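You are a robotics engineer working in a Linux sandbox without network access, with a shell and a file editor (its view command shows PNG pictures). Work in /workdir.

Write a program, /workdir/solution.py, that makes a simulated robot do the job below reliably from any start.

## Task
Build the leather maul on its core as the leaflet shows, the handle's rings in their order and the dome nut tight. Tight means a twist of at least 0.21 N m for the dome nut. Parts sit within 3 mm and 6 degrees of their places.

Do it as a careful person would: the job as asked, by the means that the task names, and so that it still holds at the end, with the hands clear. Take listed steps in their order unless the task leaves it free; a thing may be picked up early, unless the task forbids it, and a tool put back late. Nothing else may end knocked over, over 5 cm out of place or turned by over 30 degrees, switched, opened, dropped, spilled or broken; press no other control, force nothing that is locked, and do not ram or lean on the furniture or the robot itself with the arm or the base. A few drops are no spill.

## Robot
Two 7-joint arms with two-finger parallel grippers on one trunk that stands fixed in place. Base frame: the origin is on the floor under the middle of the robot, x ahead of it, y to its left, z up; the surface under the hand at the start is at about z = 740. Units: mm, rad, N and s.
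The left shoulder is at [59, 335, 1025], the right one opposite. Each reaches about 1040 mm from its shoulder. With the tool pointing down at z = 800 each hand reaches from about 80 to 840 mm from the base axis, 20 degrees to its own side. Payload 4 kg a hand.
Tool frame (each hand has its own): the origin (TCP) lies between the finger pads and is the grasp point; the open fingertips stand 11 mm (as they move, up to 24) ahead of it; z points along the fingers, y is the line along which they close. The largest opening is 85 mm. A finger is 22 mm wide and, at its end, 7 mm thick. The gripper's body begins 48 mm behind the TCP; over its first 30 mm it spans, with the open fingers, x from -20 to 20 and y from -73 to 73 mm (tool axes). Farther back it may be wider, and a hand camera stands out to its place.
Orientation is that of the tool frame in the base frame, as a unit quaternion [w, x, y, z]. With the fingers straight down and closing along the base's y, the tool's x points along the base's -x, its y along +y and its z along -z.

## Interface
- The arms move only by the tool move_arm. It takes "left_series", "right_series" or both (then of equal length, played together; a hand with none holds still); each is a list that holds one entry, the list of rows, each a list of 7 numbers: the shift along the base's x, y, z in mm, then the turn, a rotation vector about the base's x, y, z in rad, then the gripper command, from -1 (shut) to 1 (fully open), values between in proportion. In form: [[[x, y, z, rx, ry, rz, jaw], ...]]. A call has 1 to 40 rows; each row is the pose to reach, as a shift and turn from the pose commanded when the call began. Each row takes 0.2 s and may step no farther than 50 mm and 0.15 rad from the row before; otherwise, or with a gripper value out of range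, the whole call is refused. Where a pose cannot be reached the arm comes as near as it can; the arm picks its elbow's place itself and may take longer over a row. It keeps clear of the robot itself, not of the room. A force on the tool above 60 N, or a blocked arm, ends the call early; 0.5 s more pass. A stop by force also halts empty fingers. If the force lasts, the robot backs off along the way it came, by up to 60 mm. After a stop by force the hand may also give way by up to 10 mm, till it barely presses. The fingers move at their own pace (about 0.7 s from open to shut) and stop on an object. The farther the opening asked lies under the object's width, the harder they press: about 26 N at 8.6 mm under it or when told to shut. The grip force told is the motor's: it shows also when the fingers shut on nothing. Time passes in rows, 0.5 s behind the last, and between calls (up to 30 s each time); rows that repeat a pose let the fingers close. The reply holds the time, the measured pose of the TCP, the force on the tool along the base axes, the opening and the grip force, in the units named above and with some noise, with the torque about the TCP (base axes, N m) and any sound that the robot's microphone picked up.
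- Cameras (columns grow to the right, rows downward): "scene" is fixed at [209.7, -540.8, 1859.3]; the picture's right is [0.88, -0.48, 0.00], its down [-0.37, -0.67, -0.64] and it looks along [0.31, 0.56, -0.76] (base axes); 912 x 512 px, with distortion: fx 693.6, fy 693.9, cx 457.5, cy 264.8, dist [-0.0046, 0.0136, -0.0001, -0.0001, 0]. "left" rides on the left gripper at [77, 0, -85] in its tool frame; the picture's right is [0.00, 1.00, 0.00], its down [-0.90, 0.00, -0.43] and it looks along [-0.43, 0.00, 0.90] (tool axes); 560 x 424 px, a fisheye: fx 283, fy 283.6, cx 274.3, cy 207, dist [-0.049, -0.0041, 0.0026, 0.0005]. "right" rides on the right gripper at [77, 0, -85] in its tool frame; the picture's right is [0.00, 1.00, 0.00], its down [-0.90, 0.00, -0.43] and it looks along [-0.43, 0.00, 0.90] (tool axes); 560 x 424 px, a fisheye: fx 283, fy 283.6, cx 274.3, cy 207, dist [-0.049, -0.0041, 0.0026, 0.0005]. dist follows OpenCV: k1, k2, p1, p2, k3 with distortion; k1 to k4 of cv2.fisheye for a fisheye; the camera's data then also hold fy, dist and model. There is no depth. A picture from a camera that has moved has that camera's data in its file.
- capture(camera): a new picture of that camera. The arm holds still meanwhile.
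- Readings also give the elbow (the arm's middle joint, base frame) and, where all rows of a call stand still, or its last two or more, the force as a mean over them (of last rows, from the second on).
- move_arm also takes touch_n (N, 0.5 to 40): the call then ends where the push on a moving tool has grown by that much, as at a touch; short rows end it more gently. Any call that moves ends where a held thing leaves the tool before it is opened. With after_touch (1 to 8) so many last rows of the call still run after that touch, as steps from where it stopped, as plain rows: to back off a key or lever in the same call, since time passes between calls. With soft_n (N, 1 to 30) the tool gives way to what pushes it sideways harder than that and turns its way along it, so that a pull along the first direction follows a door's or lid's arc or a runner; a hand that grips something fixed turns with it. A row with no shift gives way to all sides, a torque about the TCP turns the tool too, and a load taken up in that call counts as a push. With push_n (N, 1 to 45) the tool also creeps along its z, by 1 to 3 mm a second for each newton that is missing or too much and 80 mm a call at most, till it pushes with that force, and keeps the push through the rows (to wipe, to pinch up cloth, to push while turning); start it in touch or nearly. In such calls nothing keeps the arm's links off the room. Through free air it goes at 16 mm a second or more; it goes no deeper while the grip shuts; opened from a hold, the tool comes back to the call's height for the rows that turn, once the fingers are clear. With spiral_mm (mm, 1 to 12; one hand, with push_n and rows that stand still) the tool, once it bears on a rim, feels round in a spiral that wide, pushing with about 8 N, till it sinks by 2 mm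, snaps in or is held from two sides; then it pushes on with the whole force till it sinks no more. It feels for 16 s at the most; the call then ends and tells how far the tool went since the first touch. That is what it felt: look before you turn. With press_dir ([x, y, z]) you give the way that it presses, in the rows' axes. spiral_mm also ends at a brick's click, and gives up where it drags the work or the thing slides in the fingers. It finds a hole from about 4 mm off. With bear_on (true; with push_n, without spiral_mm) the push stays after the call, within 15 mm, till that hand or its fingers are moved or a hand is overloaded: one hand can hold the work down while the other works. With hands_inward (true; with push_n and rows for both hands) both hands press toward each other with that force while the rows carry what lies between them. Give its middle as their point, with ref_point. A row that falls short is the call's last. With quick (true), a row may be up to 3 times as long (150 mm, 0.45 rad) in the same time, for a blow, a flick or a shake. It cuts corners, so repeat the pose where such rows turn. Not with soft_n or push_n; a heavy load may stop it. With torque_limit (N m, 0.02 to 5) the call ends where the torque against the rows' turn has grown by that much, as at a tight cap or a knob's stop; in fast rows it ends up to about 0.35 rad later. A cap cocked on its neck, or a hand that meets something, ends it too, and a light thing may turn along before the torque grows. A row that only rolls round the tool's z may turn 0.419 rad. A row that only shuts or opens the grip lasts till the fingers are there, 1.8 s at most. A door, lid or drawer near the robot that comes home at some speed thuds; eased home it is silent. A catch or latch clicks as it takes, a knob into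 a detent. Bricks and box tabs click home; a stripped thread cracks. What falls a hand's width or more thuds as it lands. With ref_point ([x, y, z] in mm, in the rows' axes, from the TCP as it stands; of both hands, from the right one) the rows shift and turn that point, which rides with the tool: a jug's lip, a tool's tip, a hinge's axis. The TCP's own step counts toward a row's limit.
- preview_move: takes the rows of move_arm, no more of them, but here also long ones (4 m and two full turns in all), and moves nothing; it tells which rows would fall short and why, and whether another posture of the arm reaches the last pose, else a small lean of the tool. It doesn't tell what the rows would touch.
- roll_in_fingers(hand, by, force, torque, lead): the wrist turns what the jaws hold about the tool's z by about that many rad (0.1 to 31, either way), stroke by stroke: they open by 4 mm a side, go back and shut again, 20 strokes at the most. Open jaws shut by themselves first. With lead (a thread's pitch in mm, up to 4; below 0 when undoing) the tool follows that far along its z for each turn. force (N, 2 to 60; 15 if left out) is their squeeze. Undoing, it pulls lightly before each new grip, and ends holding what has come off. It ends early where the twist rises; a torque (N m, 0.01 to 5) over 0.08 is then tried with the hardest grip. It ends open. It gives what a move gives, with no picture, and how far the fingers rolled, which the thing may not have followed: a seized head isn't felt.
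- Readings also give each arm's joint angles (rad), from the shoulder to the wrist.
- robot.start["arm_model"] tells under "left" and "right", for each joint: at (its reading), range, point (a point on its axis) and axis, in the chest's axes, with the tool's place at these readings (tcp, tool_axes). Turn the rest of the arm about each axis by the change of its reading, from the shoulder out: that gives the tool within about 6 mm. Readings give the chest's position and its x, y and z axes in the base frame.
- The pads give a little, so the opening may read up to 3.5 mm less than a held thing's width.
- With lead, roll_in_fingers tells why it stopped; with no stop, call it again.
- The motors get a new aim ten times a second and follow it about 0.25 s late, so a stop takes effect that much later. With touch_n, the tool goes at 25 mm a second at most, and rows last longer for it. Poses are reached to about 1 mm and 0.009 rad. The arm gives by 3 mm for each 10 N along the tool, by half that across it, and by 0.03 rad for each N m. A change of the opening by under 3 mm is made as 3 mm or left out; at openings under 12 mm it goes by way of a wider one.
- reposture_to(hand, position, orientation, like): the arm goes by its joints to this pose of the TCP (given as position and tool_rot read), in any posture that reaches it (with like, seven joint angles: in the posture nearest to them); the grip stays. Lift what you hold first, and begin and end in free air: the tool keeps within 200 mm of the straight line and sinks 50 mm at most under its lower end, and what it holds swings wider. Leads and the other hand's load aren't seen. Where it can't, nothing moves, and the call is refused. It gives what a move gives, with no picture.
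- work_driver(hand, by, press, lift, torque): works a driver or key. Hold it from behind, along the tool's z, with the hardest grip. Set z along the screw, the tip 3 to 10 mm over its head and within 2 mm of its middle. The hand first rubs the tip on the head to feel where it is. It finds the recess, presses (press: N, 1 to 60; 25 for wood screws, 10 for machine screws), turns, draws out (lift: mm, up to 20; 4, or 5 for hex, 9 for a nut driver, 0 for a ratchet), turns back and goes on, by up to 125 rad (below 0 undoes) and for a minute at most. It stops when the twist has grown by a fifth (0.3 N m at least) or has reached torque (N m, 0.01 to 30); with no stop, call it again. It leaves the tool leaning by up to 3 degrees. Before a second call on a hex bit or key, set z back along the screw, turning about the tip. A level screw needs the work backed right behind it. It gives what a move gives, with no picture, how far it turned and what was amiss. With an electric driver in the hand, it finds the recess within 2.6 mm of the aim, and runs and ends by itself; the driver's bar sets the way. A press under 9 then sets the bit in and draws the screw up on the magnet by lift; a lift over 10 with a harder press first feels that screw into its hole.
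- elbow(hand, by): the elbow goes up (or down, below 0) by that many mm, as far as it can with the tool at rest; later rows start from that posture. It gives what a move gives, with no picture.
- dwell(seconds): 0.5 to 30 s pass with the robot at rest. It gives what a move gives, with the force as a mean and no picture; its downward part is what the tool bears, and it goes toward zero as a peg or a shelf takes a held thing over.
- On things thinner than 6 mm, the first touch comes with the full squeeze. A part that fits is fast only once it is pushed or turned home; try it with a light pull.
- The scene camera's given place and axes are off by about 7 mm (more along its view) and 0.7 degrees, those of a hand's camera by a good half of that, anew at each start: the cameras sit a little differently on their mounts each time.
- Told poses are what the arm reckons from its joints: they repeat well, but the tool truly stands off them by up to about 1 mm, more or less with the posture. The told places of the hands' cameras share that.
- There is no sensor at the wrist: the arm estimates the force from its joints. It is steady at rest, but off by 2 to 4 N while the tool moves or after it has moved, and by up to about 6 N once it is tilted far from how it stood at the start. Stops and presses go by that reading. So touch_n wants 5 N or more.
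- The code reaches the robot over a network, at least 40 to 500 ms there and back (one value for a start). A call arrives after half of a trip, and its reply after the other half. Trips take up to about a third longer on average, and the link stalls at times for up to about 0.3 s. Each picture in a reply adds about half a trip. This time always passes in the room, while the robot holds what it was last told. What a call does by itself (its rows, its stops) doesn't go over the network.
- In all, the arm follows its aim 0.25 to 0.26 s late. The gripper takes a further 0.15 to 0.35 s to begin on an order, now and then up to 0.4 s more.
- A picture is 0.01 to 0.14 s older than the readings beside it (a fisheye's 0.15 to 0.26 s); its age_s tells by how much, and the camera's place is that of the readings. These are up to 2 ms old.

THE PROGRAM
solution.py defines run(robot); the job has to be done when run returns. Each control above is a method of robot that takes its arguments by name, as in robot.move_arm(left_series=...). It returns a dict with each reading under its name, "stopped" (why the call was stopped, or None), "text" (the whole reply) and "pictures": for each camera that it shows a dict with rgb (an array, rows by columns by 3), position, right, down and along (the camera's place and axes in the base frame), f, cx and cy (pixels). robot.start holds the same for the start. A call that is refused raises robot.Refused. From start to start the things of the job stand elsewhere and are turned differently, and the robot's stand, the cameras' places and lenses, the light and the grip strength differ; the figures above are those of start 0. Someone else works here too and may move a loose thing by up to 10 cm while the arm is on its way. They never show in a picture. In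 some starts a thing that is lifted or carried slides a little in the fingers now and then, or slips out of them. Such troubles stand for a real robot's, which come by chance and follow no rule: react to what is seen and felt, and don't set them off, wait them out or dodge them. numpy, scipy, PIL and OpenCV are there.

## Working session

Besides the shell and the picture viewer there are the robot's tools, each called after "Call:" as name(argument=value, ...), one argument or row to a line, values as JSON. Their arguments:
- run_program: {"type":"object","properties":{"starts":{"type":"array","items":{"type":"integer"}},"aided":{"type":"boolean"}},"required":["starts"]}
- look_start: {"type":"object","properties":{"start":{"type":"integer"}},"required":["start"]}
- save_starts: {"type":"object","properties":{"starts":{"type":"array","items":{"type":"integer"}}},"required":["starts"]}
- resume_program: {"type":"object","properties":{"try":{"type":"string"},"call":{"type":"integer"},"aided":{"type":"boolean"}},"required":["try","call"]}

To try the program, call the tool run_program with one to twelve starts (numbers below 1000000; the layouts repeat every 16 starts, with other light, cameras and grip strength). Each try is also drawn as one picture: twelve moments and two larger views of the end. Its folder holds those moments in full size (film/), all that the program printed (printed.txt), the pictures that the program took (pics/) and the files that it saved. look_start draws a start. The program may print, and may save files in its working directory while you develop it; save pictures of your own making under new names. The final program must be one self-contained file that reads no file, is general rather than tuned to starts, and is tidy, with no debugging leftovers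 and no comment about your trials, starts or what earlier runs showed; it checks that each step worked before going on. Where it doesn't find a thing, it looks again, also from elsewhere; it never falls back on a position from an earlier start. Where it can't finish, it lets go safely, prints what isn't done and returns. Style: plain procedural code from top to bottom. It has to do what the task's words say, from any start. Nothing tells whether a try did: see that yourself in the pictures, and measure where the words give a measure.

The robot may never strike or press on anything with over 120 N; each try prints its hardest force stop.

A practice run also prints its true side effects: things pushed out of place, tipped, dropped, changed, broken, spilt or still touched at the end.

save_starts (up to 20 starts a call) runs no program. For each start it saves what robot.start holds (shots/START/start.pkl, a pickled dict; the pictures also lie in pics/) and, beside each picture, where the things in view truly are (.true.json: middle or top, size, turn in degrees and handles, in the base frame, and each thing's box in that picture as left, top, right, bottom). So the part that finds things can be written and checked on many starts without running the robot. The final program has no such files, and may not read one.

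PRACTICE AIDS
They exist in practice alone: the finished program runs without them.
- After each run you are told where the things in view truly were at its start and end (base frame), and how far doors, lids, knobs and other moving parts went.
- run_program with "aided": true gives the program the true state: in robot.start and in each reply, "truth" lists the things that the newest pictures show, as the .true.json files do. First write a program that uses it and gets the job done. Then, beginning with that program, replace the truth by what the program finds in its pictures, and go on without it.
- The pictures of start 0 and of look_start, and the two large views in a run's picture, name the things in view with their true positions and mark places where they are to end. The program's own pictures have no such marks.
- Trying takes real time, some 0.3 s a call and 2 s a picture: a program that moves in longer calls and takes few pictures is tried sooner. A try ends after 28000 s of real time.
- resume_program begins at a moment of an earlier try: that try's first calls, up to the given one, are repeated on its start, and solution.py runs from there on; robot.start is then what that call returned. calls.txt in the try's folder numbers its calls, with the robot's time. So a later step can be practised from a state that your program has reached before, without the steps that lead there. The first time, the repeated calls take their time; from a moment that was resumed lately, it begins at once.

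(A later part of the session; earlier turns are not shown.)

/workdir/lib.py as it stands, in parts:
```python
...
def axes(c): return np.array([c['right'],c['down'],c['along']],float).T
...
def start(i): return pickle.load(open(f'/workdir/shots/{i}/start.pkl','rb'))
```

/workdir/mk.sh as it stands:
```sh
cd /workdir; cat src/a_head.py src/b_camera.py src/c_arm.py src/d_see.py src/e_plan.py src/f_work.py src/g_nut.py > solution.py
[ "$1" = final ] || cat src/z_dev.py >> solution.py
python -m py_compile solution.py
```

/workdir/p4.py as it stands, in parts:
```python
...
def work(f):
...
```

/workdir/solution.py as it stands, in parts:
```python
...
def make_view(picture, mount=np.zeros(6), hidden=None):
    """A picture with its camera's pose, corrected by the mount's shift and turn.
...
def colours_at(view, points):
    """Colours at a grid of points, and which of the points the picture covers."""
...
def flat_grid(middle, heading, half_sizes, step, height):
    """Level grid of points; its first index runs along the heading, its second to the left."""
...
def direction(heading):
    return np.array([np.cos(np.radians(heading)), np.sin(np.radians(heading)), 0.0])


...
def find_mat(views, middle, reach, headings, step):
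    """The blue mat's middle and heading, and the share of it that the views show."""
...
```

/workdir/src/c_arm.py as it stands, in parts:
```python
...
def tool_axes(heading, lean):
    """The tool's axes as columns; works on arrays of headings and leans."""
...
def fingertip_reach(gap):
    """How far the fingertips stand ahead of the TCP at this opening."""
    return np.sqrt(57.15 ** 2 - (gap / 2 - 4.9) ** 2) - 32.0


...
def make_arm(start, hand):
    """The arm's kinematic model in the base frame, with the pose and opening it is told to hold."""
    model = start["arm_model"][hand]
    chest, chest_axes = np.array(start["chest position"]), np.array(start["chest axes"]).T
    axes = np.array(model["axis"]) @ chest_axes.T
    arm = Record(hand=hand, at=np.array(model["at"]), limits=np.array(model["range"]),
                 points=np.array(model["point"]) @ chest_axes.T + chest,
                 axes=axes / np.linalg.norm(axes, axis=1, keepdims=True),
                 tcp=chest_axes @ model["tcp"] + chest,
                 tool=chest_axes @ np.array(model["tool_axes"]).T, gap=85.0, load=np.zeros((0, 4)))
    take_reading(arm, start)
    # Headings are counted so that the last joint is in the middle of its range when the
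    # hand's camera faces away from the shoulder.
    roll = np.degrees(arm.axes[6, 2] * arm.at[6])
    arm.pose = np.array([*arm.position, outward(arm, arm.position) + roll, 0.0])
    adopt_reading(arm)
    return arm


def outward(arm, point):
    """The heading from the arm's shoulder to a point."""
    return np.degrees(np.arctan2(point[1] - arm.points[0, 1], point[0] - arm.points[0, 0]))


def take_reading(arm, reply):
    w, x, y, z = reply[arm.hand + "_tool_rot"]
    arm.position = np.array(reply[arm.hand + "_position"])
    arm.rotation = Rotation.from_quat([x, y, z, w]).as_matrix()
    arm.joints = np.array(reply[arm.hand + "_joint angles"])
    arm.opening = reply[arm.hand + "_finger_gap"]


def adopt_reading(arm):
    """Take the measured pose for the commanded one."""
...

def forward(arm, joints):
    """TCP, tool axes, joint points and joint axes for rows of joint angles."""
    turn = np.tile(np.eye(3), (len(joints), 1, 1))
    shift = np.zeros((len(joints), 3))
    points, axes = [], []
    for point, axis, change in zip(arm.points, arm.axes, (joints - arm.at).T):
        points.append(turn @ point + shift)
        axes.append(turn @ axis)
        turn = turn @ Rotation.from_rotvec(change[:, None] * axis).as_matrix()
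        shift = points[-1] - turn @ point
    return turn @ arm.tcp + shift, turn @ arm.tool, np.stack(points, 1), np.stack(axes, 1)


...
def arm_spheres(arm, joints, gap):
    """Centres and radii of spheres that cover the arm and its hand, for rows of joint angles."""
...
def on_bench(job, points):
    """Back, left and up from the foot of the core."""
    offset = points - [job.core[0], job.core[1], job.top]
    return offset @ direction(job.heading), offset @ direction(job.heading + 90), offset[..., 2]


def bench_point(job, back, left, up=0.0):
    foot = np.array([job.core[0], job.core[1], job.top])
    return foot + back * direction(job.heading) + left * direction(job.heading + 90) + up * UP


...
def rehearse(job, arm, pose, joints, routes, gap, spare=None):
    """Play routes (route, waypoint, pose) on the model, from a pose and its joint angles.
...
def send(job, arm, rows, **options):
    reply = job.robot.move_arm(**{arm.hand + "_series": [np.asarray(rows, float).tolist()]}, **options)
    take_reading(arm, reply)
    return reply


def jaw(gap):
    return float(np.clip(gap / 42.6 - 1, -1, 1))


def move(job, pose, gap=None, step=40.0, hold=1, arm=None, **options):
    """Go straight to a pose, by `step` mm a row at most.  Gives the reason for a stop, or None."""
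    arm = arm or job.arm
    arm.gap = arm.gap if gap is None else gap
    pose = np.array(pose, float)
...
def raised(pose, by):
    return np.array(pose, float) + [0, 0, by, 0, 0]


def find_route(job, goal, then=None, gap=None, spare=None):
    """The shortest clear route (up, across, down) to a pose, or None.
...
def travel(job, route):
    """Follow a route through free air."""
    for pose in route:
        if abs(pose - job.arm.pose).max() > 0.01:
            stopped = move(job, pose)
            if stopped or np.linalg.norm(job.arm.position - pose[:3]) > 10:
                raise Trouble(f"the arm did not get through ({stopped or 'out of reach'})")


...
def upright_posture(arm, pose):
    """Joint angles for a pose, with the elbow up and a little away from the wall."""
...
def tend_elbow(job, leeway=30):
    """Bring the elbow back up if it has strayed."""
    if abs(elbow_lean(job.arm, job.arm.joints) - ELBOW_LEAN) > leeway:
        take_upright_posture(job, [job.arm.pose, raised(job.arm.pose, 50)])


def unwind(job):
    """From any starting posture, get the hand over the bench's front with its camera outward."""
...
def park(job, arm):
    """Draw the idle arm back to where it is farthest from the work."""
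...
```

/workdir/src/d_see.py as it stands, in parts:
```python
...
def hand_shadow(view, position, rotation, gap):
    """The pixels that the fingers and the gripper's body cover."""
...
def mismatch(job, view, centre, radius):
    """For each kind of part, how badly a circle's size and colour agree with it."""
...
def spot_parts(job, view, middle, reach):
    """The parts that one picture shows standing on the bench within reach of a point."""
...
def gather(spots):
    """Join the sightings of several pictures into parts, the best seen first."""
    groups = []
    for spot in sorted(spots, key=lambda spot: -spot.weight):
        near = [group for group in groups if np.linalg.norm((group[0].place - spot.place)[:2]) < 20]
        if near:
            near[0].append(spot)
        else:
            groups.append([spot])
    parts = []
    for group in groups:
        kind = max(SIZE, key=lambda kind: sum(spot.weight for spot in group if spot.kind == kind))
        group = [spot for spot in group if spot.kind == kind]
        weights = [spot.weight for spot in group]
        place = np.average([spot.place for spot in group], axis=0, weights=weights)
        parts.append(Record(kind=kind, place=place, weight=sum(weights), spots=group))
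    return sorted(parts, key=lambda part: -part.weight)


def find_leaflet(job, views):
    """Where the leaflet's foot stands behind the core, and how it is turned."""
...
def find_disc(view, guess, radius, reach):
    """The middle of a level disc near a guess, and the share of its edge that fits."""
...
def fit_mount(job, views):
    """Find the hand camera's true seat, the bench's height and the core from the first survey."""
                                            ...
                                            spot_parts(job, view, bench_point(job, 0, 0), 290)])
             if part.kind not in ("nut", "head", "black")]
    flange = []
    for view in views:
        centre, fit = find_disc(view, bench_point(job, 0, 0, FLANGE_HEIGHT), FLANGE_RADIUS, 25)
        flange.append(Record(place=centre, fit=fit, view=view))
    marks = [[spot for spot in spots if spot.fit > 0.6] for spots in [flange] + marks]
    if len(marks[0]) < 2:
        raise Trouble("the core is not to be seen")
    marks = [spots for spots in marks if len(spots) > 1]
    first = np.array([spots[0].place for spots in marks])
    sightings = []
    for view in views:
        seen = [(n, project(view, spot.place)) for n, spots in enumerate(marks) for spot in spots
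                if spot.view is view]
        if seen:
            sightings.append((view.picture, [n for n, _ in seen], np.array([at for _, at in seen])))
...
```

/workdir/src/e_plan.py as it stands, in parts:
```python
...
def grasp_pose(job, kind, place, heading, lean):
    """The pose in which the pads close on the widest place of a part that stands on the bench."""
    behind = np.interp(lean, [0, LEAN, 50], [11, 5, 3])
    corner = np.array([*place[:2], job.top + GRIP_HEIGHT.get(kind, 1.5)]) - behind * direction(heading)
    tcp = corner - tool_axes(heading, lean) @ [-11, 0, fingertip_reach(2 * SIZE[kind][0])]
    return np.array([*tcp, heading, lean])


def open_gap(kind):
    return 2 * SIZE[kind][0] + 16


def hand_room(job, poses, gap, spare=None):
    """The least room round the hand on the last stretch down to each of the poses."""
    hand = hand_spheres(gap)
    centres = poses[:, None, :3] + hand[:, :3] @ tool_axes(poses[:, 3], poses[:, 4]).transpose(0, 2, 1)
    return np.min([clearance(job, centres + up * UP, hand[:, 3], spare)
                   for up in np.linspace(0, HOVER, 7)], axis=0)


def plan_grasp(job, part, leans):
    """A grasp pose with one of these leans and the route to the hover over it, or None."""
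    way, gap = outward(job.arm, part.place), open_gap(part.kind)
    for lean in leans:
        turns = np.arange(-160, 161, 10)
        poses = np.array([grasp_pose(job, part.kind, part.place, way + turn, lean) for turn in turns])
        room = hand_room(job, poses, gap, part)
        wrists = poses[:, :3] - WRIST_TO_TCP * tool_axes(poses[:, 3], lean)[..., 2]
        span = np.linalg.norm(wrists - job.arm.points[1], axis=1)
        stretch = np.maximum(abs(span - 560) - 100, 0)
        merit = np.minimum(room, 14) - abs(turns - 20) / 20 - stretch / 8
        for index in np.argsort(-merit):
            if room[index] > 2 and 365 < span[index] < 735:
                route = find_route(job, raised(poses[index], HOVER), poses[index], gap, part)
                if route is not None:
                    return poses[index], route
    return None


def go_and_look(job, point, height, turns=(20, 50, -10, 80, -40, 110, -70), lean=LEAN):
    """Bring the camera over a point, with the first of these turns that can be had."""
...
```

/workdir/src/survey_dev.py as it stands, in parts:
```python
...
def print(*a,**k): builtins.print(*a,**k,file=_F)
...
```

```bash
cd /workdir && cp -r src src_v1 && cat > src/a_head.py <<'EOF'
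"""Build the stacked leather maul on its core.

One hand does the work.  It leans so that its camera looks straight down and the core passes
between the gripper's body and the camera; so every part is led down the core to its place.
Units: mm, degrees for headings and leans, N.  A pose is (x, y, z, heading, lean): the heading
is the side of the hand's camera, and the fingers lean toward it.
"""
from types import SimpleNamespace as Record

import cv2
import numpy as np
from scipy.optimize import least_squares
from scipy.spatial.transform import Rotation

# The parts (radius, height) and the leaflet's order.
SIZE = {"head": (27.0, 64.0), "guard": (21.0, 8.0), "black": (13.0, 12.0), "red": (14.5, 12.0),
        "beige": (16.0, 12.0), "brown": (17.5, 12.0), "pommel": (18.0, 12.0), "nut": (14.5, 22.0)}
ORDER = ["head", "guard", "black", "red", "beige", "brown", "brown", "beige", "red", "black",
         "pommel", "nut"]
RIM_HEIGHT = {kind: height for kind, (_, height) in SIZE.items()} | {"nut": 15.0}
HOLE_RADIUS = 5.2

# How the parts look beside the mat, as logarithms: green, red over green, green over blue.
TINTS = [("head", (0.8, 0.15, 0.18)), ("guard", (0.45, 0.35, 0.95)), ("guard", (1.0, 0.1, 0.5)),
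         ("black", (-0.7, 0.17, 0.13)), ("red", (-0.5, 1.0, 0.16)), ("beige", (0.45, 0.32, 0.49)),
         ("brown", (-0.3, 0.55, 0.46)), ("pommel", (0.65, 0.13, 0.1)), ("nut", (0.15, 0.41, 1.04))]

# The core; heights are over the bench top.
FLANGE_RADIUS, FLANGE_HEIGHT = 24.0, 34.0
TIP_RADIUS, TIP_HEIGHT = 4.2, 226.5
THREAD_LENGTH, THREAD_PITCH = 12.0, 1.5
TWISTS = (0.32, 0.32, 0.28, 0.28, 0.25, 0.25, 0.23)  # N m, asked in turn while the pads slip

# The workplace, from the core: "back" runs away from the bench's front edge, "left" to the wall.
BENCH_TOP = 740.0
MAT_SIZE, MAT_MIDDLE = (360.0, 444.0), -40.0
FRONT_EDGE, WALL = -250.0, 320.0
STATIONS = np.array([(-120, 110, 400), (-120, -110, 400), (60, -110, 390), (60, 110, 390)], float)

# The arm and the hand.
CAMERA = np.array([77.0, 0.0, -85.0])
WRIST_TO_TCP = 310.0
ELBOW_LEAN = -30.0
ELBOW_FOLD, WRIST_STRAIGHT = 2.12, 0.12  # rad; postures beyond these are avoided
LEAN, OTHER_LEANS = 24.0, [0.0, 12.0, -10.0, 24.0, 36.0, 48.0, -20.0]
GRIP_HEIGHT = {"head": 43.0, "nut": 3.0}  # of the fingertips over the part's underside
HOVER = 70.0
BRACKET_CLEAR = 117.0  # how far the TCP may go under the core's tip

ATTEMPTS = 8
UP = np.array([0.0, 0.0, 1.0])


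class Mishap(Exception):
    """A step went wrong, and may be tried again."""


class Trouble(Exception):
    """The job cannot go on."""
EOF
python - <<'EOF'
import re
p='src/c_arm.py';s=open(p).read()
old=s[s.index("    take_reading(arm, start)\n"):s.index("def outward(")]
new='''    take_reading(arm, start)
    adopt_posture(arm)
    return arm


'''
s=s.replace(old,new)
s=s.replace('''def forward(arm, joints):''','''def adopt_posture(arm):
    """Adopt the reading, with headings counted so that the last joint is in the middle of its
    range when the hand's camera faces away from the shoulder."""
    roll = np.degrees(arm.axes[6, 2] * arm.joints[6])
    arm.pose = np.array([*arm.position, outward(arm, arm.position) + roll, 0.0])
    adopt_reading(arm)


def forward(arm, joints):''')
s=s.replace('''raise Trouble(f"the arm did not get through ({stopped or 'out of reach'})")''','''raise Mishap(f"the arm did not get through ({stopped or 'out of reach'})")


def go_to(job, pose):
    route = find_route(job, pose)
    if route is None:
        tend_elbow(job, 10)
        route = find_route(job, pose)
    if route is None:
        raise Mishap("there is no clear way for the arm")
    travel(job, route)''')
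s=s.replace('''def jaw(gap):
    return float(np.clip(gap / 42.6 - 1, -1, 1))
''','''def jaw(gap):
    return float(np.clip(gap / 42.6 - 1, -1, 1))


def work_fingers(job, gap):
    job.arm.gap = gap
    send(job, job.arm, [[0, 0, 0, 0, 0, 0, jaw(gap)]] * 4)
''')
open(p,'w').write(s)
p='src/d_see.py';s=open(p).read()
s=s.replace('raise Trouble("the core is not to be seen")','raise Mishap("the core is not to be seen")')
open(p,'w').write(s)
p='src/e_plan.py';s=open(p).read()
s=s.replace('''        merit = np.minimum(room, 14) - abs(turns - 20) / 20 - stretch / 8''','''        merit = np.minimum(room, 14) - abs(turns - liked) / 20 - stretch / 8''')
s=s.replace('''    way, gap = outward(job.arm, part.place), open_gap(part.kind)
''','''    way, gap = outward(job.arm, part.place), open_gap(part.kind)
    liked = 20 + 50 * np.sin(2 * job.mishaps)
''')
open(p,'w').write(s)
EOF
cat > src/f_work.py <<'EOF'


# ---------------------------------------------------------------- looking round

def look(job):
    arm = job.arm
    view = make_view(job.robot.capture(camera=arm.hand)["pictures"][arm.hand], job.mount)
    view.hidden = hand_shadow(view, arm.position, arm.rotation, arm.opening)
    return view


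def look_round(job, stations, **how):
    """Pictures from over these places (back, left, camera height), shifted after each mishap."""
    shift = 40 * direction(100 * job.mishaps) * (job.mishaps > 0)
    views = []
    for back, left, height in np.array(stations) + shift:
        if go_and_look(job, bench_point(job, back, left), height, **how):
            views.append(look(job))
            tend_elbow(job)
    return views


def still_needed(job, kind):
    return ORDER[len(job.built):].count(kind)


def loose(job, kind):
    return [part for part in job.parts if part.kind == kind]


def list_parts(job, views):
    """Note the loose parts that the pictures show, as many of each kind as there should be."""
    spots = [spot for view in views for spot in spot_parts(job, view, bench_point(job, 0, 0), 290)]
    job.parts = []
    for part in gather(spots):
        if len(loose(job, part.kind)) < still_needed(job, part.kind):
            job.parts.append(part)


def survey(job):
    job.arm.gap = 85.0
    list_parts(job, look_round(job, STATIONS))


def find_workplace(job):
    """Find the mat, and with it roughly the core.  Gives both arms, the nearer one first."""
    robot = job.robot
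    arms = [make_arm(robot.start, hand) for hand in ("left", "right")]
    views = [make_view(picture) for picture in robot.start["pictures"].values()]
    for _ in range(3):
        middle, heading, _ = find_mat(views, (500, 0), 700, np.arange(-90, 90, 3), 8)
        middle, job.heading, share = find_mat(views, middle, 30, heading + np.arange(-4, 4.1, 0.5), 3)
        if share > 0.3:
            job.core = (middle - MAT_MIDDLE * direction(job.heading))[:2]
            return sorted(arms, key=lambda arm: np.linalg.norm(arm.points[0, :2] - job.core))
        for arm in arms:
            move(job, arm.pose + [-30, 0, 40, 0, 0], arm=arm)
            move(job, [*arm.pose[:3], outward(arm, arm.position), arm.pose[4] + 10], arm=arm)
        views += [make_view(robot.capture(camera=name)["pictures"][name])
                  for name in robot.start["pictures"]]
    raise Trouble("the maul's mat is not to be seen")


def get_ready(job):
    """Calibrate the hand's camera, and find the core, the leaflet and the parts."""
    views = look_round(job, STATIONS)
    views += look_round(job, [(70, 0, 350)], turns=(0, 20), lean=0)
    views += look_round(job, [(0, 70, 350)], turns=(90, 70), lean=0)
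    views += look_round(job, [(0, -60, 350)], turns=(-60, -40), lean=0)
    views += look_round(job, [(0, 40, 370), (0, -40, 370)])
    if len(views) < 3:
        raise Mishap("the hand does not get over the mat")
    mat = flat_grid(bench_point(job, MAT_MIDDLE, 0), job.heading, (150, 190), 4, job.top)
    job.mat_colour = np.median(np.vstack([rgb[seen] for rgb, seen in
                                          (colours_at(view, mat) for view in views)]), axis=0)
    job.leaflet = find_leaflet(job, views)
    fit_mount(job, views)
    views = [make_view(view.picture, job.mount, view.hidden) for view in views]
    job.leaflet = find_leaflet(job, views)
    list_parts(job, views)
    job.way = choose_way(job)
    job.tip = find_tip(job)


def choose_way(job):
    """The hand's heading at the core: the one that leaves the joints the most room."""
    arm, best = job.arm, []
    for turn in (20, 40, 0, 60, -20, 80):
        heading = outward(arm, job.core) + turn
        high, low = (np.array([*bench_point(job, 0, 0, up), heading, LEAN]) for up in (310, 105))
        _, margin, _ = rehearse(job, arm, high, upright_posture(arm, high), low[None, None], arm.gap)
        best.append((min(margin[0], 0.25), -len(best), heading))
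    return max(best)[2]


def find_tip(job):
    """The middle of the core's tip, from four sides, as the hand sees it when it works there."""
    tip = bench_point(job, 0, 0, TIP_HEIGHT)
    found = []
    for side in range(4):
        camera = tip + 28 * direction(job.way + 90 * side) + 148 * UP
        go_to(job, np.array([*camera - tool_axes(job.way, LEAN) @ CAMERA, job.way, LEAN]))
        centre, fit = find_disc(look(job), tip, TIP_RADIUS, 4)
        NOTE('tip', side, centre - tip, fit)
        if fit > 0.4:
            found.append(centre)
    if len(found) < 2:
        raise Mishap("the core's tip is not to be seen")
    return np.mean(found, axis=0)


# ---------------------------------------------------------------- picking up and putting down

def working_lean(kind):
    return 0.0 if kind == "nut" else LEAN


def holds(job, kind):
    return -4.5 < job.arm.opening - 2 * SIZE[kind][0] < 2


def check_hold(job):
    if not holds(job, job.held.kind):
        raise Mishap(f"the {job.held.kind} part has slipped")


def forget_held(job):
    job.arm.load, job.held = np.zeros((0, 4)), None


def let_go(job):
    work_fingers(job, max(open_gap(job.held.kind), job.arm.opening + 8))
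    forget_held(job)


def sight_part(job, part):
    """Look at a part from close by.  False if it is no longer where it was."""
    there = False
    for spot in spot_parts(job, look(job), part.place, 80):
        if spot.kind == part.kind and np.linalg.norm(spot.place - part.place) < 10:
            part.place, there = spot.place, True
        elif spot.fit > 0.6 and all(np.linalg.norm((spot.place - other.place)[:2]) > 15
                                    for other in job.parts):
            raise Mishap("the parts do not lie as they did")
    return there


def grasp(job, part, plan):
    """Pick a part up to the hover height."""
    arm, (pose, route) = job.arm, plan
    arm.gap = open_gap(part.kind)
    travel(job, route)
    if not sight_part(job, part):
        raise Mishap(f"the {part.kind} part is not where it was")
    pose = grasp_pose(job, part.kind, part.place, *pose[3:])
    if hand_room(job, pose[None], arm.gap, part)[0] < 0:
        raise Mishap(f"there is no room for the fingers round the {part.kind} part")
    move(job, raised(pose, HOVER - 15), step=15)
    move(job, pose, step=5, touch_n=10)
    if arm.position[2] > pose[2] + 3:
        raise Mishap(f"the fingers did not get down round the {part.kind} part")
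    work_fingers(job, 0)
    if not holds(job, part.kind):
        work_fingers(job, max(open_gap(part.kind), arm.opening + 8))
        raise Mishap(f"the fingers missed the {part.kind} part")
    job.parts = [other for other in job.parts if other is not part]
    radius, height = SIZE[part.kind]
    foot = np.array([*part.place[:2], job.top]) - arm.position
    job.held = Record(kind=part.kind, foot=foot @ arm.rotation)
    arm.load = np.array([[*(foot + up * UP) @ arm.rotation, radius + 3]
                         for up in ((12, 32, 52) if part.kind == "head" else (height / 2,))])
    move(job, raised(pose, HOVER), step=15)
    check_hold(job)


def free_place(job, kind, lean):
    """Where to set the held part down so that the hand can take it again as it needs to."""
    places = [bench_point(job, back, left) for back in range(-190, 120, 30)
              for left in range(-190, 191, 30) if np.hypot(back, left) > 115]
    room = [min([np.linalg.norm((place - part.place)[:2]) for part in job.parts] + [90])
            for place in places]
    reach = [np.linalg.norm((place - job.arm.points[0])[:2]) for place in places]
    for index in np.argsort(abs(np.array(reach) - 560) / 5 - room)[:12]:
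        part = Record(kind=kind, place=places[index] + RIM_HEIGHT[kind] * UP, reachable=True)
        plan = plan_grasp(job, part, [lean])
        if plan and plan_grasp(job, part, [working_lean(kind)]):
            return part, plan
    raise Mishap("there is no free place on the mat")


def put_down(job):
    """Set the held part on a free place of the mat."""
    part, (pose, route) = free_place(job, job.held.kind, job.held.lean)
    travel(job, route)
    move(job, raised(pose, 25), step=10, touch_n=10)
    move(job, raised(pose, -1), step=3, touch_n=7)
    still_held = job.arm.opening > 5
    let_go(job)
    move(job, raised(pose, HOVER), step=15)
    if not still_held:
        raise Mishap(f"the {part.kind} part has slipped")
    job.parts.append(part)


def fetch(job, kind):
    """Get a part of this kind into the hand, with the lean that its fitting needs."""
    for leans in ([working_lean(kind)], OTHER_LEANS):
        for part in loose(job, kind):
            plan = plan_grasp(job, part, leans)
            if plan:
                grasp(job, part, plan)
                if job.held.lean != working_lean(kind):
                    put_down(job)
                    fetch(job, kind)
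                return
    raise Mishap(f"the {kind} part is " + ("out of reach" if loose(job, kind) else "not to be seen"))


def clear_round_core(job):
    """Move aside the parts that the growing stack would put out of the hand's reach."""
    finished = Record(**vars(job) | {"built": ORDER[:-1]})
    for part in list(job.parts):
        near = np.linalg.norm(part.place[:2] - job.core) < 115
        if near and not part.reachable and part.kind != "head":
            finished.parts = job.parts
            part.reachable = bool(plan_grasp(finished, part, [working_lean(part.kind)] + OTHER_LEANS))
            plan = None if part.reachable else plan_grasp(job, part, [LEAN] + OTHER_LEANS)
            if plan:
                grasp(job, part, plan)
                put_down(job)


# ---------------------------------------------------------------- threading a part on

def seat(job):
    """The height of the top of the stack."""
    return job.top + FLANGE_HEIGHT + sum(SIZE[kind][1] for kind in job.built)


def held_foot(job):
    """Where the middle of the held part's underside is."""
    return job.arm.position + job.arm.rotation @ job.held.foot


def foot_pose(job, point):
    """The pose at the core that brings the held part's underside to a point."""
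    lean = job.held.lean
    return np.array([*point - tool_axes(job.way, lean) @ job.held.foot, job.way, lean])


def measure_in_hand(job):
    """See by its outline and its hole where the held part sits between the fingers."""
    kind, view = job.held.kind, look(job)
    view.hidden = None
    guess = held_foot(job) + RIM_HEIGHT[kind] * UP
    found = [find_disc(view, guess, SIZE[kind][0], 8)]
    if kind != "nut":
        centre, fit = found[0]
        found.append(find_disc(view, *((centre, HOLE_RADIUS, 3) if fit > 0.4 else (guess, HOLE_RADIUS, 8))))
    weights = [max(fit - 0.35, 0) ** 2 for _, fit in found]
    NOTE('in hand', kind, *[(np.array([direction(job.way), direction(job.way + 90)]) @ (c - guess), round(float(f), 2)) for c, f in found])
    if sum(weights):
        centre = np.average([centre for centre, _ in found], axis=0, weights=weights)
        job.held.foot = job.held.foot + (centre - guess) @ job.arm.rotation


def bring_over_tip(job):
    """Bring the held part's hole just over the core's tip."""
    go_to(job, foot_pose(job, job.tip + 14 * UP - 60 * direction(job.way)))
    check_hold(job)
    measure_in_hand(job)
    move(job, foot_pose(job, job.tip + 14 * UP), step=15)
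    move(job, raised(job.arm.pose, -4) + [*(job.tip - held_foot(job))[:2], 0, 0, 0], step=4)
    NOTE('aim error', held_foot(job) - job.tip)
    check_hold(job)


def lower(job, height, step, touch):
    """Lower the held part's underside to a height.  False if it bears on something before."""
    move(job, raised(job.arm.pose, height - held_foot(job)[2]), step=step, touch_n=touch)
    NOTE('lowered to', held_foot(job) - job.tip, 'wanted', height - job.tip[2], 'gap', job.arm.opening)
    return held_foot(job)[2] < height + 2


def feel_for_hole(job):
    arm = job.arm
    if arm.opening > 5:
        send(job, arm, [[0, 0, 0, 0, 0, 0, jaw(arm.gap)]] * 2, push_n=8, spiral_mm=4,
             press_dir=[0, 0, -1])
        adopt_reading(arm)
    NOTE('after spiral', held_foot(job) - job.tip, 'gap', job.arm.opening)


def on_stack(job, kind, held_to_the_end):
    """Whether the part that was let go now tops the stack; in doubt, the bench is looked over."""
    top = np.array([*job.tip[:2], seat(job) + SIZE[kind][1]])
    shown = mismatch(job, look(job), top, SIZE[kind][0] + 0.3)[kind] < 8
    NOTE('on stack', shown, held_to_the_end)
    if shown and held_to_the_end:
        return True
    survey(job)
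    return (shown or held_to_the_end) and len(loose(job, kind)) < still_needed(job, kind)


def thread_on(job):
    """Lead the held part over the thread and down the core to its seat, and let go."""
    arm, kind = job.arm, job.held.kind
    past = job.tip[2] - THREAD_LENGTH - 10
    for _ in range(3):
        if held_foot(job)[2] > past + 2 and not lower(job, past, 1.5, 7):
            feel_for_hole(job)
    if held_foot(job)[2] > past + 4 and arm.opening > 5:
        raise Mishap(f"the {kind} part does not go on the core")
    lowest = max(seat(job), job.tip[2] - BRACKET_CLEAR + (held_foot(job) - arm.position)[2])
    for _ in range(2):
        if held_foot(job)[2] > lowest + 2.5 and arm.opening > 5:
            lower(job, lowest + 0.5, 5, 12)
    held_to_the_end = holds(job, kind)
    let_go(job)
    move(job, raised(arm.pose, job.tip[2] + 45 - arm.pose[2]), step=25)
    if not on_stack(job, kind, held_to_the_end):
        raise Mishap(f"the {kind} part is not on the stack")
EOF
cat > src/g_nut.py <<'EOF'


# ---------------------------------------------------------------- the nut

def roll(job, by, torque):
    """Turn the nut stroke by stroke.  True if the twist rose to this torque."""
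    arm = job.arm
    reply = job.robot.roll_in_fingers(hand=arm.hand, by=by, torque=torque,
                                      lead=float(np.sign(by) * THREAD_PITCH))
    take_reading(arm, reply)
    adopt_posture(arm)
    arm.gap = arm.opening
    return "twist" in (reply["stopped"] or "")


def feel_nut(job):
    """Feel how high the dome stands over its place, and put the open fingers round the nut."""
    arm, height = job.arm, SIZE["nut"][1]
    high = np.array([*job.tip[:2], job.tip[2] + height + 35, arm.pose[3], 0])
    move(job, [*arm.pose[:2], *high[2:]], step=15)
    move(job, high, gap=0, hold=5)
    move(job, raised(high, -40), step=1.5, touch_n=6)
    top = arm.position[2] - fingertip_reach(0)
    move(job, high, step=15)
    work_fingers(job, open_gap("nut"))
    NOTE('dome top', top, 'over place', top - height - seat(job))
    if top < seat(job) + height - 4:
        raise Mishap("the nut is not on the core")
    grip = top - height + GRIP_HEIGHT["nut"] + fingertip_reach(2 * SIZE["nut"][0])
    move(job, [*high[:2], grip, *high[3:]], step=4, touch_n=10)
    return top - height - seat(job)


def screw_on(job):
    """Set the held nut on the thread, run it down to the pommel and tighten it."""
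    if np.hypot(*job.held.foot[:2]) > 3:
        raise Mishap("the nut sits askew in the fingers")
    lower(job, job.tip[2] - 12, 1, 6)
    if held_foot(job)[2] > job.tip[2] - 2.5:
        feel_for_hole(job)
    check_hold(job)
    if np.linalg.norm((held_foot(job) - job.tip)[:2]) > 3:
        raise Mishap("the nut does not go on the thread")
    forget_held(job)
    for _ in range(3):
        for _ in range(4):
            if roll(job, 12, 0.1):
                break
        if feel_nut(job) < 2.5:
            break
    else:
        raise Trouble("the nut does not run down to the pommel")
    if not any(roll(job, 1, twist) for twist in TWISTS):
        raise Trouble("the nut is on, but the pads slip before it is tight")


# ---------------------------------------------------------------- the whole job

def fit(job, kind):
    clear_round_core(job)
    fetch(job, kind)
    bring_over_tip(job)
    if kind == "nut":
        screw_on(job)
    else:
        thread_on(job)
    job.built.append(kind)


def get_clear(job):
    """Lift the hand away from whatever it is at, and set down what it still holds."""
    arm = job.arm
    if job.held and arm.opening < 5:
        forget_held(job)
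    height = arm.position[2] + 50
    if np.linalg.norm(arm.position[:2] - job.core) < 45:
        height = job.top + TIP_HEIGHT + (90 if job.held else 70)
    if arm.position[2] < min(height, job.top + 330):
        move(job, raised(arm.pose, height - arm.pose[2]), step=10)
    tend_elbow(job, 15)
    if job.held:
        put_down(job)


def persist(job, step, *details):
    """Do a step; after a mishap get clear, look over the bench and do it again."""
    for attempt in range(ATTEMPTS):
        try:
            if attempt:
                get_clear(job)
                if job.tip is not None:
                    survey(job)
            return step(job, *details)
        except (Mishap, job.robot.Refused) as mishap:
            job.mishaps += 1
            reason = str(mishap)
            NOTE('MISHAP', reason)
    raise Trouble(reason)


def withdraw(job):
    """Leave the hand empty and clear of the work."""
    for _ in range(3):
        try:
            get_clear(job)
            go_and_look(job, bench_point(job, -130, 0), 450)
            return
        except (Mishap, job.robot.Refused):
            job.mishaps += 1


def run(robot):
    job = Record(robot=robot, arm=None, idle_arm=([], []), mount=np.zeros(6), top=BENCH_TOP,
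                 leaflet=(170.0, 0.0), tip=None, parts=[], built=[], held=None, mishaps=0)
    try:
        job.arm, idle = find_workplace(job)
        park(job, idle)
        unwind(job)
        persist(job, get_ready)
        for kind in ORDER:
            tend_elbow(job)
            persist(job, fit, kind)
        print("The maul is built and its nut is tight.")
    except (Trouble, robot.Refused) as trouble:
        print(f"Not finished: {trouble}.  Still to fit: {', '.join(ORDER[len(job.built):])}.")
    if job.arm:
        withdraw(job)
EOF
python - <<'EOF'
p='/workdir/src/f_work.py';s=open(p).read()
s=s.replace("job.held = Record(kind=part.kind, foot=foot @ arm.rotation)","job.held = Record(kind=part.kind, lean=pose[4], foot=foot @ arm.rotation)")
open(p,'w').write(s)
p='/workdir/src/d_see.py';s=open(p).read()
s=s.replace("parts.append(Record(kind=kind, place=place, weight=sum(weights), spots=group))","parts.append(Record(kind=kind, place=place, weight=sum(weights), spots=group, reachable=False))")
open(p,'w').write(s)
EOF
cat > src/z_dev.py <<'EOF'


# ---- dev hooks
import pickle, builtins, traceback, sys, os, time, zlib
np.set_printoptions(precision=2,suppress=True,linewidth=200)
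_F=open("dbg.txt","w",buffering=1);LOG=[];REPLIES=[];_J={'wall':(1e3,0),'t0':time.time()}
REPLAY=None
def NOTE(*a): builtins.print('[%d %.0fs]'%(_J.get('n',0),_J.get('t',0)),*[round(x,2) if isinstance(x,float) else x for x in a],file=_F)
class Spy:
    def __init__(s,r):
        s.r=r;s.start=r.start;s.Refused=r.Refused;s.old=[]
        if REPLAY:
            old=pickle.loads(zlib.decompress(open(REPLAY[0]+'/replies.z','rb').read()));s.start=old[0];s.old=old[1:REPLAY[1]+1]
        REPLIES.append(s.start)
    def __getattr__(s,name):
        def call(**k):
            _J['n']=_J.get('n',0)+1
            if s.old:
                nm,r=s.old.pop(0)
                if nm!=name: raise RuntimeError('replay differs at %d: %s %s'%(_J['n'],nm,name))
            else:
                try: r=getattr(s.r,name)(**k)
                except s.Refused as e: NOTE('REFUSED',name,e);_J['n']-=1;raise
            REPLIES.append((name,r))
            _J['t']=r.get('time',_J.get('t',0));job=_J.get('job')
            if job is None or job.arm is None: return r
            a=job.arm;h=a.hand
            if name=='capture':
                LOG.append(dict(n=_J['n'],tag=[f.name for f in traceback.extract_stack()[-5:-1]],picture=r['pictures'][k['camera']],truth=r.get('truth'),position=a.position,rotation=a.rotation,pose=a.pose,joints=a.joints,gap=a.opening,held=job.held and Record(**vars(job.held)),built=list(job.built)))
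                return r
            c,rad=arm_spheres(a,np.array(r[h+'_joint angles'])[None],a.gap)
            w=(WALL-on_bench(job,c[0])[1]-rad)[-7:].min()
            if w<_J['wall'][0]: _J['wall']=(round(float(w)),_J['n'])
            if r.get('stopped') or 'spiral_mm' in k or name not in('move_arm','reposture_to'):
                NOTE('   ',name,{a:b for a,b in k.items() if 'series' not in a},'|',' '.join(l for l in r['text'].split('\n') if not l.startswith(('left_','right_','time','chest','left joints','right joints')))[:200],'F',r[h+'_contact_force'],'gap',r[h+'_finger_gap'],'z',r[h+'_position'])
            for l in r['text'].split('\n'):
                if 'sound' in l.lower() or 'heard' in l.lower(): NOTE('SOUND',l)
            return r
        return call
def _wrap(name):
    f=globals()[name]
    def g(job,*a,**k):
        _J['job']=job;NOTE('>',name,*[x if isinstance(x,str) else (x.kind,x.place) if hasattr(x,'place') else x[0] if isinstance(x,tuple) else '' for x in a])
        r=f(job,*a,**k)
        if name in('survey','get_ready'): NOTE('parts',[(p.kind,*np.round(p.place[:2]).astype(int).tolist()) for p in job.parts])
        return r
    globals()[name]=g
for _n in ('find_workplace','get_ready','survey','grasp','put_down','screw_on','get_clear'):
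    if _n in globals(): _wrap(_n)
_run=run
def run(robot):
    try: _run(Spy(robot))
    finally:
        job=_J['job'];NOTE('END built',len(job.built),'mishaps',job.mishaps,'wall',_J['wall'],'real s',round(time.time()-_J['t0']))
        pickle.dump(dict(log=LOG,job={k:v for k,v in vars(job).items() if k not in('robot','parts')},parts=[(p.kind,p.place) for p in job.parts]),open('log.pkl','wb'))
        open('replies.z','wb').write(zlib.compress(pickle.dumps(REPLIES),1))
EOF
sh mk.sh; python -m pyflakes solution.py 2>&1 | head; df -h /workdir | tail -1
```

```text
python3.13: No module named pyflakes
/dev/vda        252G  2.3G   79G   3% /
```

```bash
cd /workdir && python - <<'EOF'
p='/workdir/src/f_work.py';s=open(p).read()
s=s.replace('''            raise Mishap("the parts do not lie as they did")
''','''            job.parts.append(Record(kind=spot.kind, place=spot.place, reachable=False))
''')
old=s[s.index("def fetch("):s.index("def clear_round_core")]
new='''def pick_up(job, kind):
    for leans in ([working_lean(kind)], OTHER_LEANS):
        for part in loose(job, kind):
            plan = plan_grasp(job, part, leans)
            if plan:
                return grasp(job, part, plan)
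    raise Mishap(f"the {kind} part is " + ("out of reach" if loose(job, kind) else "not to be seen"))


def fetch(job, kind):
    """Get a part of this kind into the hand, with the lean that its fitting needs."""
    for _ in range(3):
        pick_up(job, kind)
        if job.held.lean == working_lean(kind):
            return
        put_down(job)
    raise Mishap(f"the {kind} part cannot be taken the right way")


'''
s=s.replace(old,new)
open(p,'w').write(s)
EOF
sh mk.sh; cat > chk.py <<'EOF'
import ast,builtins,sys
src=open('solution.py').read();t=ast.parse(src)
defined=set(dir(builtins))
for n in ast.walk(t):
    if isinstance(n,(ast.FunctionDef,ast.ClassDef)): defined.add(n.name)
    if isinstance(n,ast.Name) and isinstance(n.ctx,ast.Store): defined.add(n.id)
    if isinstance(n,ast.arg): defined.add(n.arg)
    if isinstance(n,ast.alias): defined.add((n.asname or n.name).split('.')[0])
    if isinstance(n,ast.ExceptHandler) and n.name: defined.add(n.name)
used={n.id for n in ast.walk(t) if isinstance(n,ast.Name) and isinstance(n.ctx,ast.Load)}
print('undefined',used-defined)
top={n.name for n in t.body if isinstance(n,(ast.FunctionDef,ast.ClassDef))}|{x.id for n in t.body if isinstance(n,ast.Assign) for x in ast.walk(n) if isinstance(x,ast.Name) and isinstance(x.ctx,ast.Store)}
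print('unused',top-used-{'run'})
EOF
python chk.py
```

```text
undefined set()
unused {'_'}
```

Call:
run_program(
  starts=[1,2,5,6],
  aided=true,
)

```text
start 1: the program ran to its end; ended at 759 s after 253 calls; force stops 0; side effects: none; picture: runs/019_start1/film.png
truly, at the start (base frame, mm): nylon maul head middle [442.0, 355.0, 772.0], turned -150.0 degrees; brass guard middle [479.0, 22.0, 744.0], turned -149.0 degrees; black leather ring middle [607.0, 48.0, 746.0], turned -8.0 degrees; red leather ring middle [490.0, 244.0, 746.0], turned 132.0 degrees; beige leather ring middle [663.0, 286.0, 746.0], turned 143.0 degrees; brown leather ring middle [429.0, -66.0, 746.0], turned -43.0 degrees; brown leather ring middle [519.0, 297.0, 746.0], turned -91.0 degrees; beige leather ring middle [480.0, 85.0, 746.0], turned 12.0 degrees; red leather ring middle [412.0, 237.0, 746.0], turned 141.0 degrees; black leather ring middle [692.0, 10.0, 746.0], turned -158.0 degrees; steel pommel middle [717.0, 159.0, 746.0], turned 64.0 degrees; dome nut middle [557.0, 21.0, 751.0], turned 100.0 degrees; brass k type middle [438.0, -120.0, 751.0], turned -90.0 degrees; brass r type middle [518.0, -120.0, 751.0], turned -90.0 degrees; brass i type middle [438.0, -175.0, 751.0], turned -90.0 degrees; brass w type middle [598.0, -120.0, 751.0], turned -90.0 degrees
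truly, at the end (base frame, mm): nylon maul head middle [588.0, 170.0, 806.0], turned 108.0 degrees; brass guard middle [588.0, 171.0, 842.0], turned -171.0 degrees; black leather ring middle [589.0, 170.0, 852.0], turned 22.0 degrees; red leather ring middle [589.0, 170.0, 864.0], turned 57.0 degrees; beige leather ring middle [589.0, 170.0, 876.0], turned 161.0 degrees; brown leather ring middle [588.0, 170.0, 900.0], turned 77.0 degrees; brown leather ring middle [588.0, 170.0, 888.0], turned -153.0 degrees; beige leather ring middle [588.0, 170.0, 912.0], turned -5.0 degrees; red leather ring middle [588.0, 170.0, 923.0], turned 47.0 degrees; black leather ring middle [588.0, 170.0, 935.0], turned -128.0 degrees; steel pommel middle [589.0, 170.0, 947.0], turned 63.0 degrees; dome nut middle [588.0, 170.0, 965.0], turned 14.0 degrees; collar middle [403.0, -628.0, 748.0], turned 110.0 degrees; brass k type middle [438.0, -120.0, 751.0], turned -90.0 degrees; brass r type middle [518.0, -120.0, 751.0], turned -90.0 degrees
The maul is built and its nut is tight.

start 2: the program ran to its end; ended at 710 s after 316 calls; force stops 0; side effects: none; picture: runs/019_start2/film.png
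truly, at the start (base frame, mm): nylon maul head middle [682.0, 266.0, 772.0], turned -89.0 degrees; brass guard middle [431.0, 115.0, 744.0], turned 25.0 degrees; black leather ring middle [725.0, 94.0, 746.0], turned -56.0 degrees; red leather ring middle [464.0, 429.0, 746.0], turned -82.0 degrees; beige leather ring middle [626.0, 34.0, 746.0], turned -52.0 degrees; brown leather ring middle [431.0, 34.0, 746.0], turned -157.0 degrees; brown leather ring middle [489.0, 339.0, 746.0], turned -96.0 degrees; beige leather ring middle [457.0, 191.0, 746.0], turned 24.0 degrees; red leather ring middle [398.0, 180.0, 746.0], turned 158.0 degrees; black leather ring middle [540.0, 125.0, 746.0], turned -137.0 degrees; steel pommel middle [663.0, 121.0, 746.0], turned -154.0 degrees; dome nut middle [656.0, 190.0, 751.0], turned -37.0 degrees; brass k type middle [438.0, -70.0, 751.0], turned -90.0 degrees
truly, at the end (base frame, mm): nylon maul head middle [588.0, 220.0, 806.0], turned -136.0 degrees; brass guard middle [588.0, 220.0, 842.0], turned -17.0 degrees; black leather ring middle [725.0, 94.0, 746.0], turned -56.0 degrees; red leather ring middle [479.0, 376.0, 755.0], turned -164.0 degrees; beige leather ring middle [588.0, 220.0, 912.0], turned 24.0 degrees; brown leather ring middle [587.0, 220.0, 900.0], turned -10.0 degrees; brown leather ring middle [588.0, 220.0, 888.0], turned -168.0 degrees; beige leather ring middle [588.0, 220.0, 876.0], turned 162.0 degrees; red leather ring middle [588.0, 220.0, 864.0], turned -16.0 degrees; black leather ring middle [588.0, 220.0, 852.0], turned -172.0 degrees; steel pommel middle [663.0, 121.0, 746.0], turned -154.0 degrees; dome nut middle [656.0, 190.0, 751.0], turned -37.0 degrees; brass k type middle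 [438.0, -70.0, 751.0], turned -90.0 degrees; collar middle [403.0, -578.0, 748.0], turned 110.0 degrees; brass r type middle [518.0, -70.0, 751.0], turned -90.0 degrees
Not finished: the red part is not where it was.  Still to fit: red, black, pommel, nut.

start 5: the program ran to its end; ended at 870 s after 315 calls; force stops 0; side effects: maul nut is still touched; picture: runs/019_start5/film.png
truly, at the start (base frame, mm): nylon maul head middle [587.0, 363.0, 772.0], turned -27.0 degrees; brass guard middle [681.0, 408.0, 744.0], turned 156.0 degrees; black leather ring middle [598.0, 88.0, 746.0], turned -112.0 degrees; red leather ring middle [743.0, 210.0, 746.0], turned -1.0 degrees; beige leather ring middle [437.0, 134.0, 746.0], turned -151.0 degrees; brown leather ring middle [469.0, 203.0, 746.0], turned -102.0 degrees; brown leather ring middle [535.0, 107.0, 746.0], turned 45.0 degrees; beige leather ring middle [516.0, -31.0, 746.0], turned 153.0 degrees; red leather ring middle [797.0, 191.0, 746.0], turned -155.0 degrees; black leather ring middle [715.0, 149.0, 746.0], turned -164.0 degrees; steel pommel middle [700.0, 294.0, 746.0], turned -158.0 degrees; dome nut middle [761.0, 25.0, 751.0], turned -92.0 degrees; brass k type middle [488.0, -120.0, 751.0], turned -90.0 degrees; brass i type middle [488.0, -175.0, 751.0], turned -90.0 degrees; brass r type middle [568.0, -120.0, 751.0], turned -90.0 degrees; brass w type middle [648.0, -120.0, 751.0], turned -90.0 degrees
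truly, at the end (base frame, mm): nylon maul head middle [638.0, 170.0, 806.0], turned -97.0 degrees; brass guard middle [639.0, 170.0, 842.0], turned 82.0 degrees; black leather ring middle [639.0, 170.0, 852.0], turned 174.0 degrees; red leather ring middle [638.0, 170.0, 864.0], turned -42.0 degrees; beige leather ring middle [638.0, 170.0, 911.0], turned 178.0 degrees; brown leather ring middle [638.0, 169.0, 888.0], turned 179.0 degrees; brown leather ring middle [638.0, 170.0, 899.0], turned 50.0 degrees; beige leather ring middle [638.0, 170.0, 876.0], turned 126.0 degrees; red leather ring middle [638.0, 170.0, 923.0], turned -150.0 degrees; black leather ring middle [638.0, 169.0, 935.0], turned -130.0 degrees; steel pommel middle [638.0, 170.0, 947.0], turned -161.0 degrees; dome nut middle [746.0, 29.0, 1013.0], turned -93.0 degrees; maul leaflet middle [946.0, 197.0, 873.0], turned -86.0 degrees; brass w type middle [648.0, -120.0, 751.0], turned -90.0 degrees; brass r type middle [568.0, -120.0, 751.0], turned -90.0 degrees; brass k type middle [488.0, -120.0, 751.0], turned -90.0 degrees
Not finished: there is no free place on the mat.  Still to fit: nut.

start 6: the program ran to its end; ended at 887 s after 299 calls; force stops 0; side effects: maul nut is still touched; picture: runs/019_start6/film.png
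truly, at the start (base frame, mm): nylon maul head middle [517.0, 292.0, 772.0], turned 152.0 degrees; brass guard middle [761.0, 340.0, 744.0], turned 180.0 degrees; black leather ring middle [738.0, 174.0, 746.0], turned 27.0 degrees; red leather ring middle [544.0, 223.0, 746.0], turned -10.0 degrees; beige leather ring middle [584.0, 64.0, 746.0], turned -143.0 degrees; brown leather ring middle [630.0, 339.0, 746.0], turned 128.0 degrees; brown leather ring middle [489.0, 84.0, 746.0], turned -138.0 degrees; beige leather ring middle [542.0, 152.0, 746.0], turned 86.0 degrees; red leather ring middle [452.0, 159.0, 746.0], turned 91.0 degrees; black leather ring middle [425.0, 262.0, 746.0], turned 110.0 degrees; steel pommel middle [742.0, -2.0, 746.0], turned 128.0 degrees; dome nut middle [781.0, 229.0, 751.0], turned 140.0 degrees; brass k type middle [488.0, -120.0, 751.0], turned -90.0 degrees; brass i type middle [488.0, -175.0, 751.0], turned -90.0 degrees; brass r type middle [568.0, -120.0, 751.0], turned -90.0 degrees; end stop middle [488.0, -268.0, 747.0], turned -90.0 degrees
truly, at the end (base frame, mm): nylon maul head middle [638.0, 169.0, 806.0], turned 73.0 degrees; dome nut middle [774.0, 230.0, 1060.0], turned 138.0 degrees; maul leaflet middle [978.0, 162.0, 873.0], turned -97.0 degrees
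Not finished: there is no free place on the mat.  Still to fit: nut.
```

```bash
cd /workdir; for d in runs/019_*; do echo "== $d"; cat $d/printed.txt | tail -5; grep -E 'MISHAP|END|REFUSED|SOUND|put_down|roll_in|dome top|spiral \[' $d/dbg.txt | cut -c1-230; done
```

```text
== runs/019_start1
The maul is built and its nut is tight.
[48 117s] after spiral [ -0.48  -0.83 -91.36] gap 53.6
[65 160s] after spiral [ -0.64   0.2  -91.94] gap 40.7
[138 312s] after spiral [ -0.14   0.6  -84.1 ] gap 34.9
[154 350s] after spiral [ -0.68   0.17 -72.76] gap 34.9
[170 386s] after spiral [ -1.21  -0.11 -60.62] gap 32.1
[203 458s] after spiral [ -0.57  -0.73 -37.02] gap 26.0
[239 528s] after spiral [-1.58 -1.3  -4.2 ] gap 28.0
[240 578s]     roll_in_fingers {'hand': 'left', 'by': 12, 'torque': 0.1, 'lead': 1.5} | fingers rolled: 12.008 strokes: 5 F [-1.5, -1.2, -2.0] gap 42.4 z [588.5, 169.7, 985.9]
[241 637s]     roll_in_fingers {'hand': 'left', 'by': 12, 'torque': 0.1, 'lead': 1.5} | fingers rolled: 12.008 strokes: 5 F [-1.0, -0.5, -2.1] gap 42.4 z [588.1, 169.5, 983.0]
[242 697s]     roll_in_fingers {'hand': 'left', 'by': 12, 'torque': 0.1, 'lead': 1.5} | fingers rolled: 12.008 strokes: 6 F [-1.0, -0.4, -1.0] gap 42.4 z [588.4, 169.3, 981.2]
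[243 725s]     roll_in_fingers {'hand': 'left', 'by': 12, 'torque': 0.1, 'lead': 1.5} | fingers rolled: 3.56 strokes: 4 stopped: the twist at the wrist rose to the torque asked for F [-0.2, -1.2, -1.1] gap 42.4 z [588.2, 169.5, 98
[248 737s] dome top 974.76 over place -0.3
[250 752s]     roll_in_fingers {'hand': 'left', 'by': 1, 'torque': 0.32, 'lead': 1.5} | fingers rolled: 0.017 strokes: 2 stopped: the twist at the wrist rose to the torque asked for F [-1.0, -1.6, -2.2] gap 42.4 z [588.7, 169.5, 9
[253 759s] END built 12 mishaps 0 wall (54, 7) real s 842
== runs/019_start2
Not finished: the red part is not where it was.  Still to fit: red, black, pommel, nut.
[40 94s] MISHAP the head part is not where it was
[67 163s] after spiral [  0.19   0.2  -91.6 ] gap 52.0
[101 247s] after spiral [ -0.14  -0.48 -91.62] gap 25.7
[113 270s] MISHAP the arm did not get through (stopped in row 4 (left hand): the held thing left the tool; the commanded pose is now the measured one)
[212 496s] MISHAP the red part is not where it was
[227 525s] MISHAP the red part is not where it was
[241 554s] MISHAP the red part is not where it was
[254 578s] MISHAP the red part is not where it was
[269 609s] MISHAP the red part is not where it was
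[283 638s] MISHAP the red part is not where it was
[300 676s] MISHAP the red part is not where it was
[313 701s] MISHAP the red part is not where it was
[316 710s] END built 8 mishaps 10 wall (29, 1) real s 656
== runs/019_start5
Not finished: there is no free place on the mat.  Still to fit: nut.
[41 72s] MISHAP the fingers missed the black part
[65 124s] after spiral [  0.51   0.43 -91.86] gap 52.8
[160 309s] SOUND heard: thud
[160 309s] MISHAP the arm did not get through (stopped in row 6 (left hand): the held thing left the tool; the commanded pose is now the measured one)
[201 376s] MISHAP the arm did not get through (stopped in row 3 (left hand): the held thing left the tool; the commanded pose is now the measured one)
[263 487s] after spiral [ -1.27   0.07 -39.14] gap 25.2
[282 518s] after spiral [  1.61   0.87 -19.99] gap 34.8
[296 538s] > put_down
[296 538s] MISHAP there is no free place on the mat
[298 572s] > put_down
[298 572s] MISHAP there is no free place on the mat
[299 604s] > put_down
[299 604s] MISHAP there is no free place on the mat
[301 638s] > put_down
[301 638s] MISHAP there is no free place on the mat
[303 672s] > put_down
[303 672s] MISHAP there is no free place on the mat
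[305 706s] > put_down
[305 706s] MISHAP there is no free place on the mat
[307 739s] > put_down
[307 739s] MISHAP there is no free place on the mat
[309 771s] > put_down
[309 771s] MISHAP there is no free place on the mat
[311 804s] > put_down
[313 837s] > put_down
[315 870s] > put_down
[315 870s] END built 11 mishaps 14 wall (25, 1) real s 1281
== runs/019_start6
Not finished: there is no free place on the mat.  Still to fit: nut.
[48 97s] after spiral [ -1.46  -0.27 -92.13] gap 53.6
[60 120s] SOUND heard: thud
[60 120s] MISHAP the arm did not get through (stopped in row 3 (left hand): the held thing left the tool; the commanded pose is now the measured one)
[75 144s] MISHAP the fingers missed the guard part
[94 178s] MISHAP the fingers missed the guard part
[172 329s] after spiral [ -0.05  -0.37 -91.78] gap 30.7
[225 439s] after spiral [ -0.2   -0.66 -61.66] gap 30.7
[241 479s] after spiral [  0.53  -0.45 -49.88] gap 28.1
[283 559s] > put_down
[283 559s] MISHAP there is no free place on the mat
[285 592s] > put_down
[285 592s] MISHAP there is no free place on the mat
[286 624s] > put_down
[286 624s] MISHAP there is no free place on the mat
[287 656s] > put_down
[287 656s] MISHAP there is no free place on the mat
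[289 691s] > put_down
[289 691s] MISHAP there is no free place on the mat
[291 723s] > put_down
[291 723s] MISHAP there is no free place on the mat
[293 755s] > put_down
[293 755s] MISHAP there is no free place on the mat
[295 790s] > put_down
[295 790s] MISHAP there is no free place on the mat
[297 825s] > put_down
[298 856s] > put_down
[299 887s] > put_down
[299 887s] END built 11 mishaps 14 wall (21, 92) real s 1441
```

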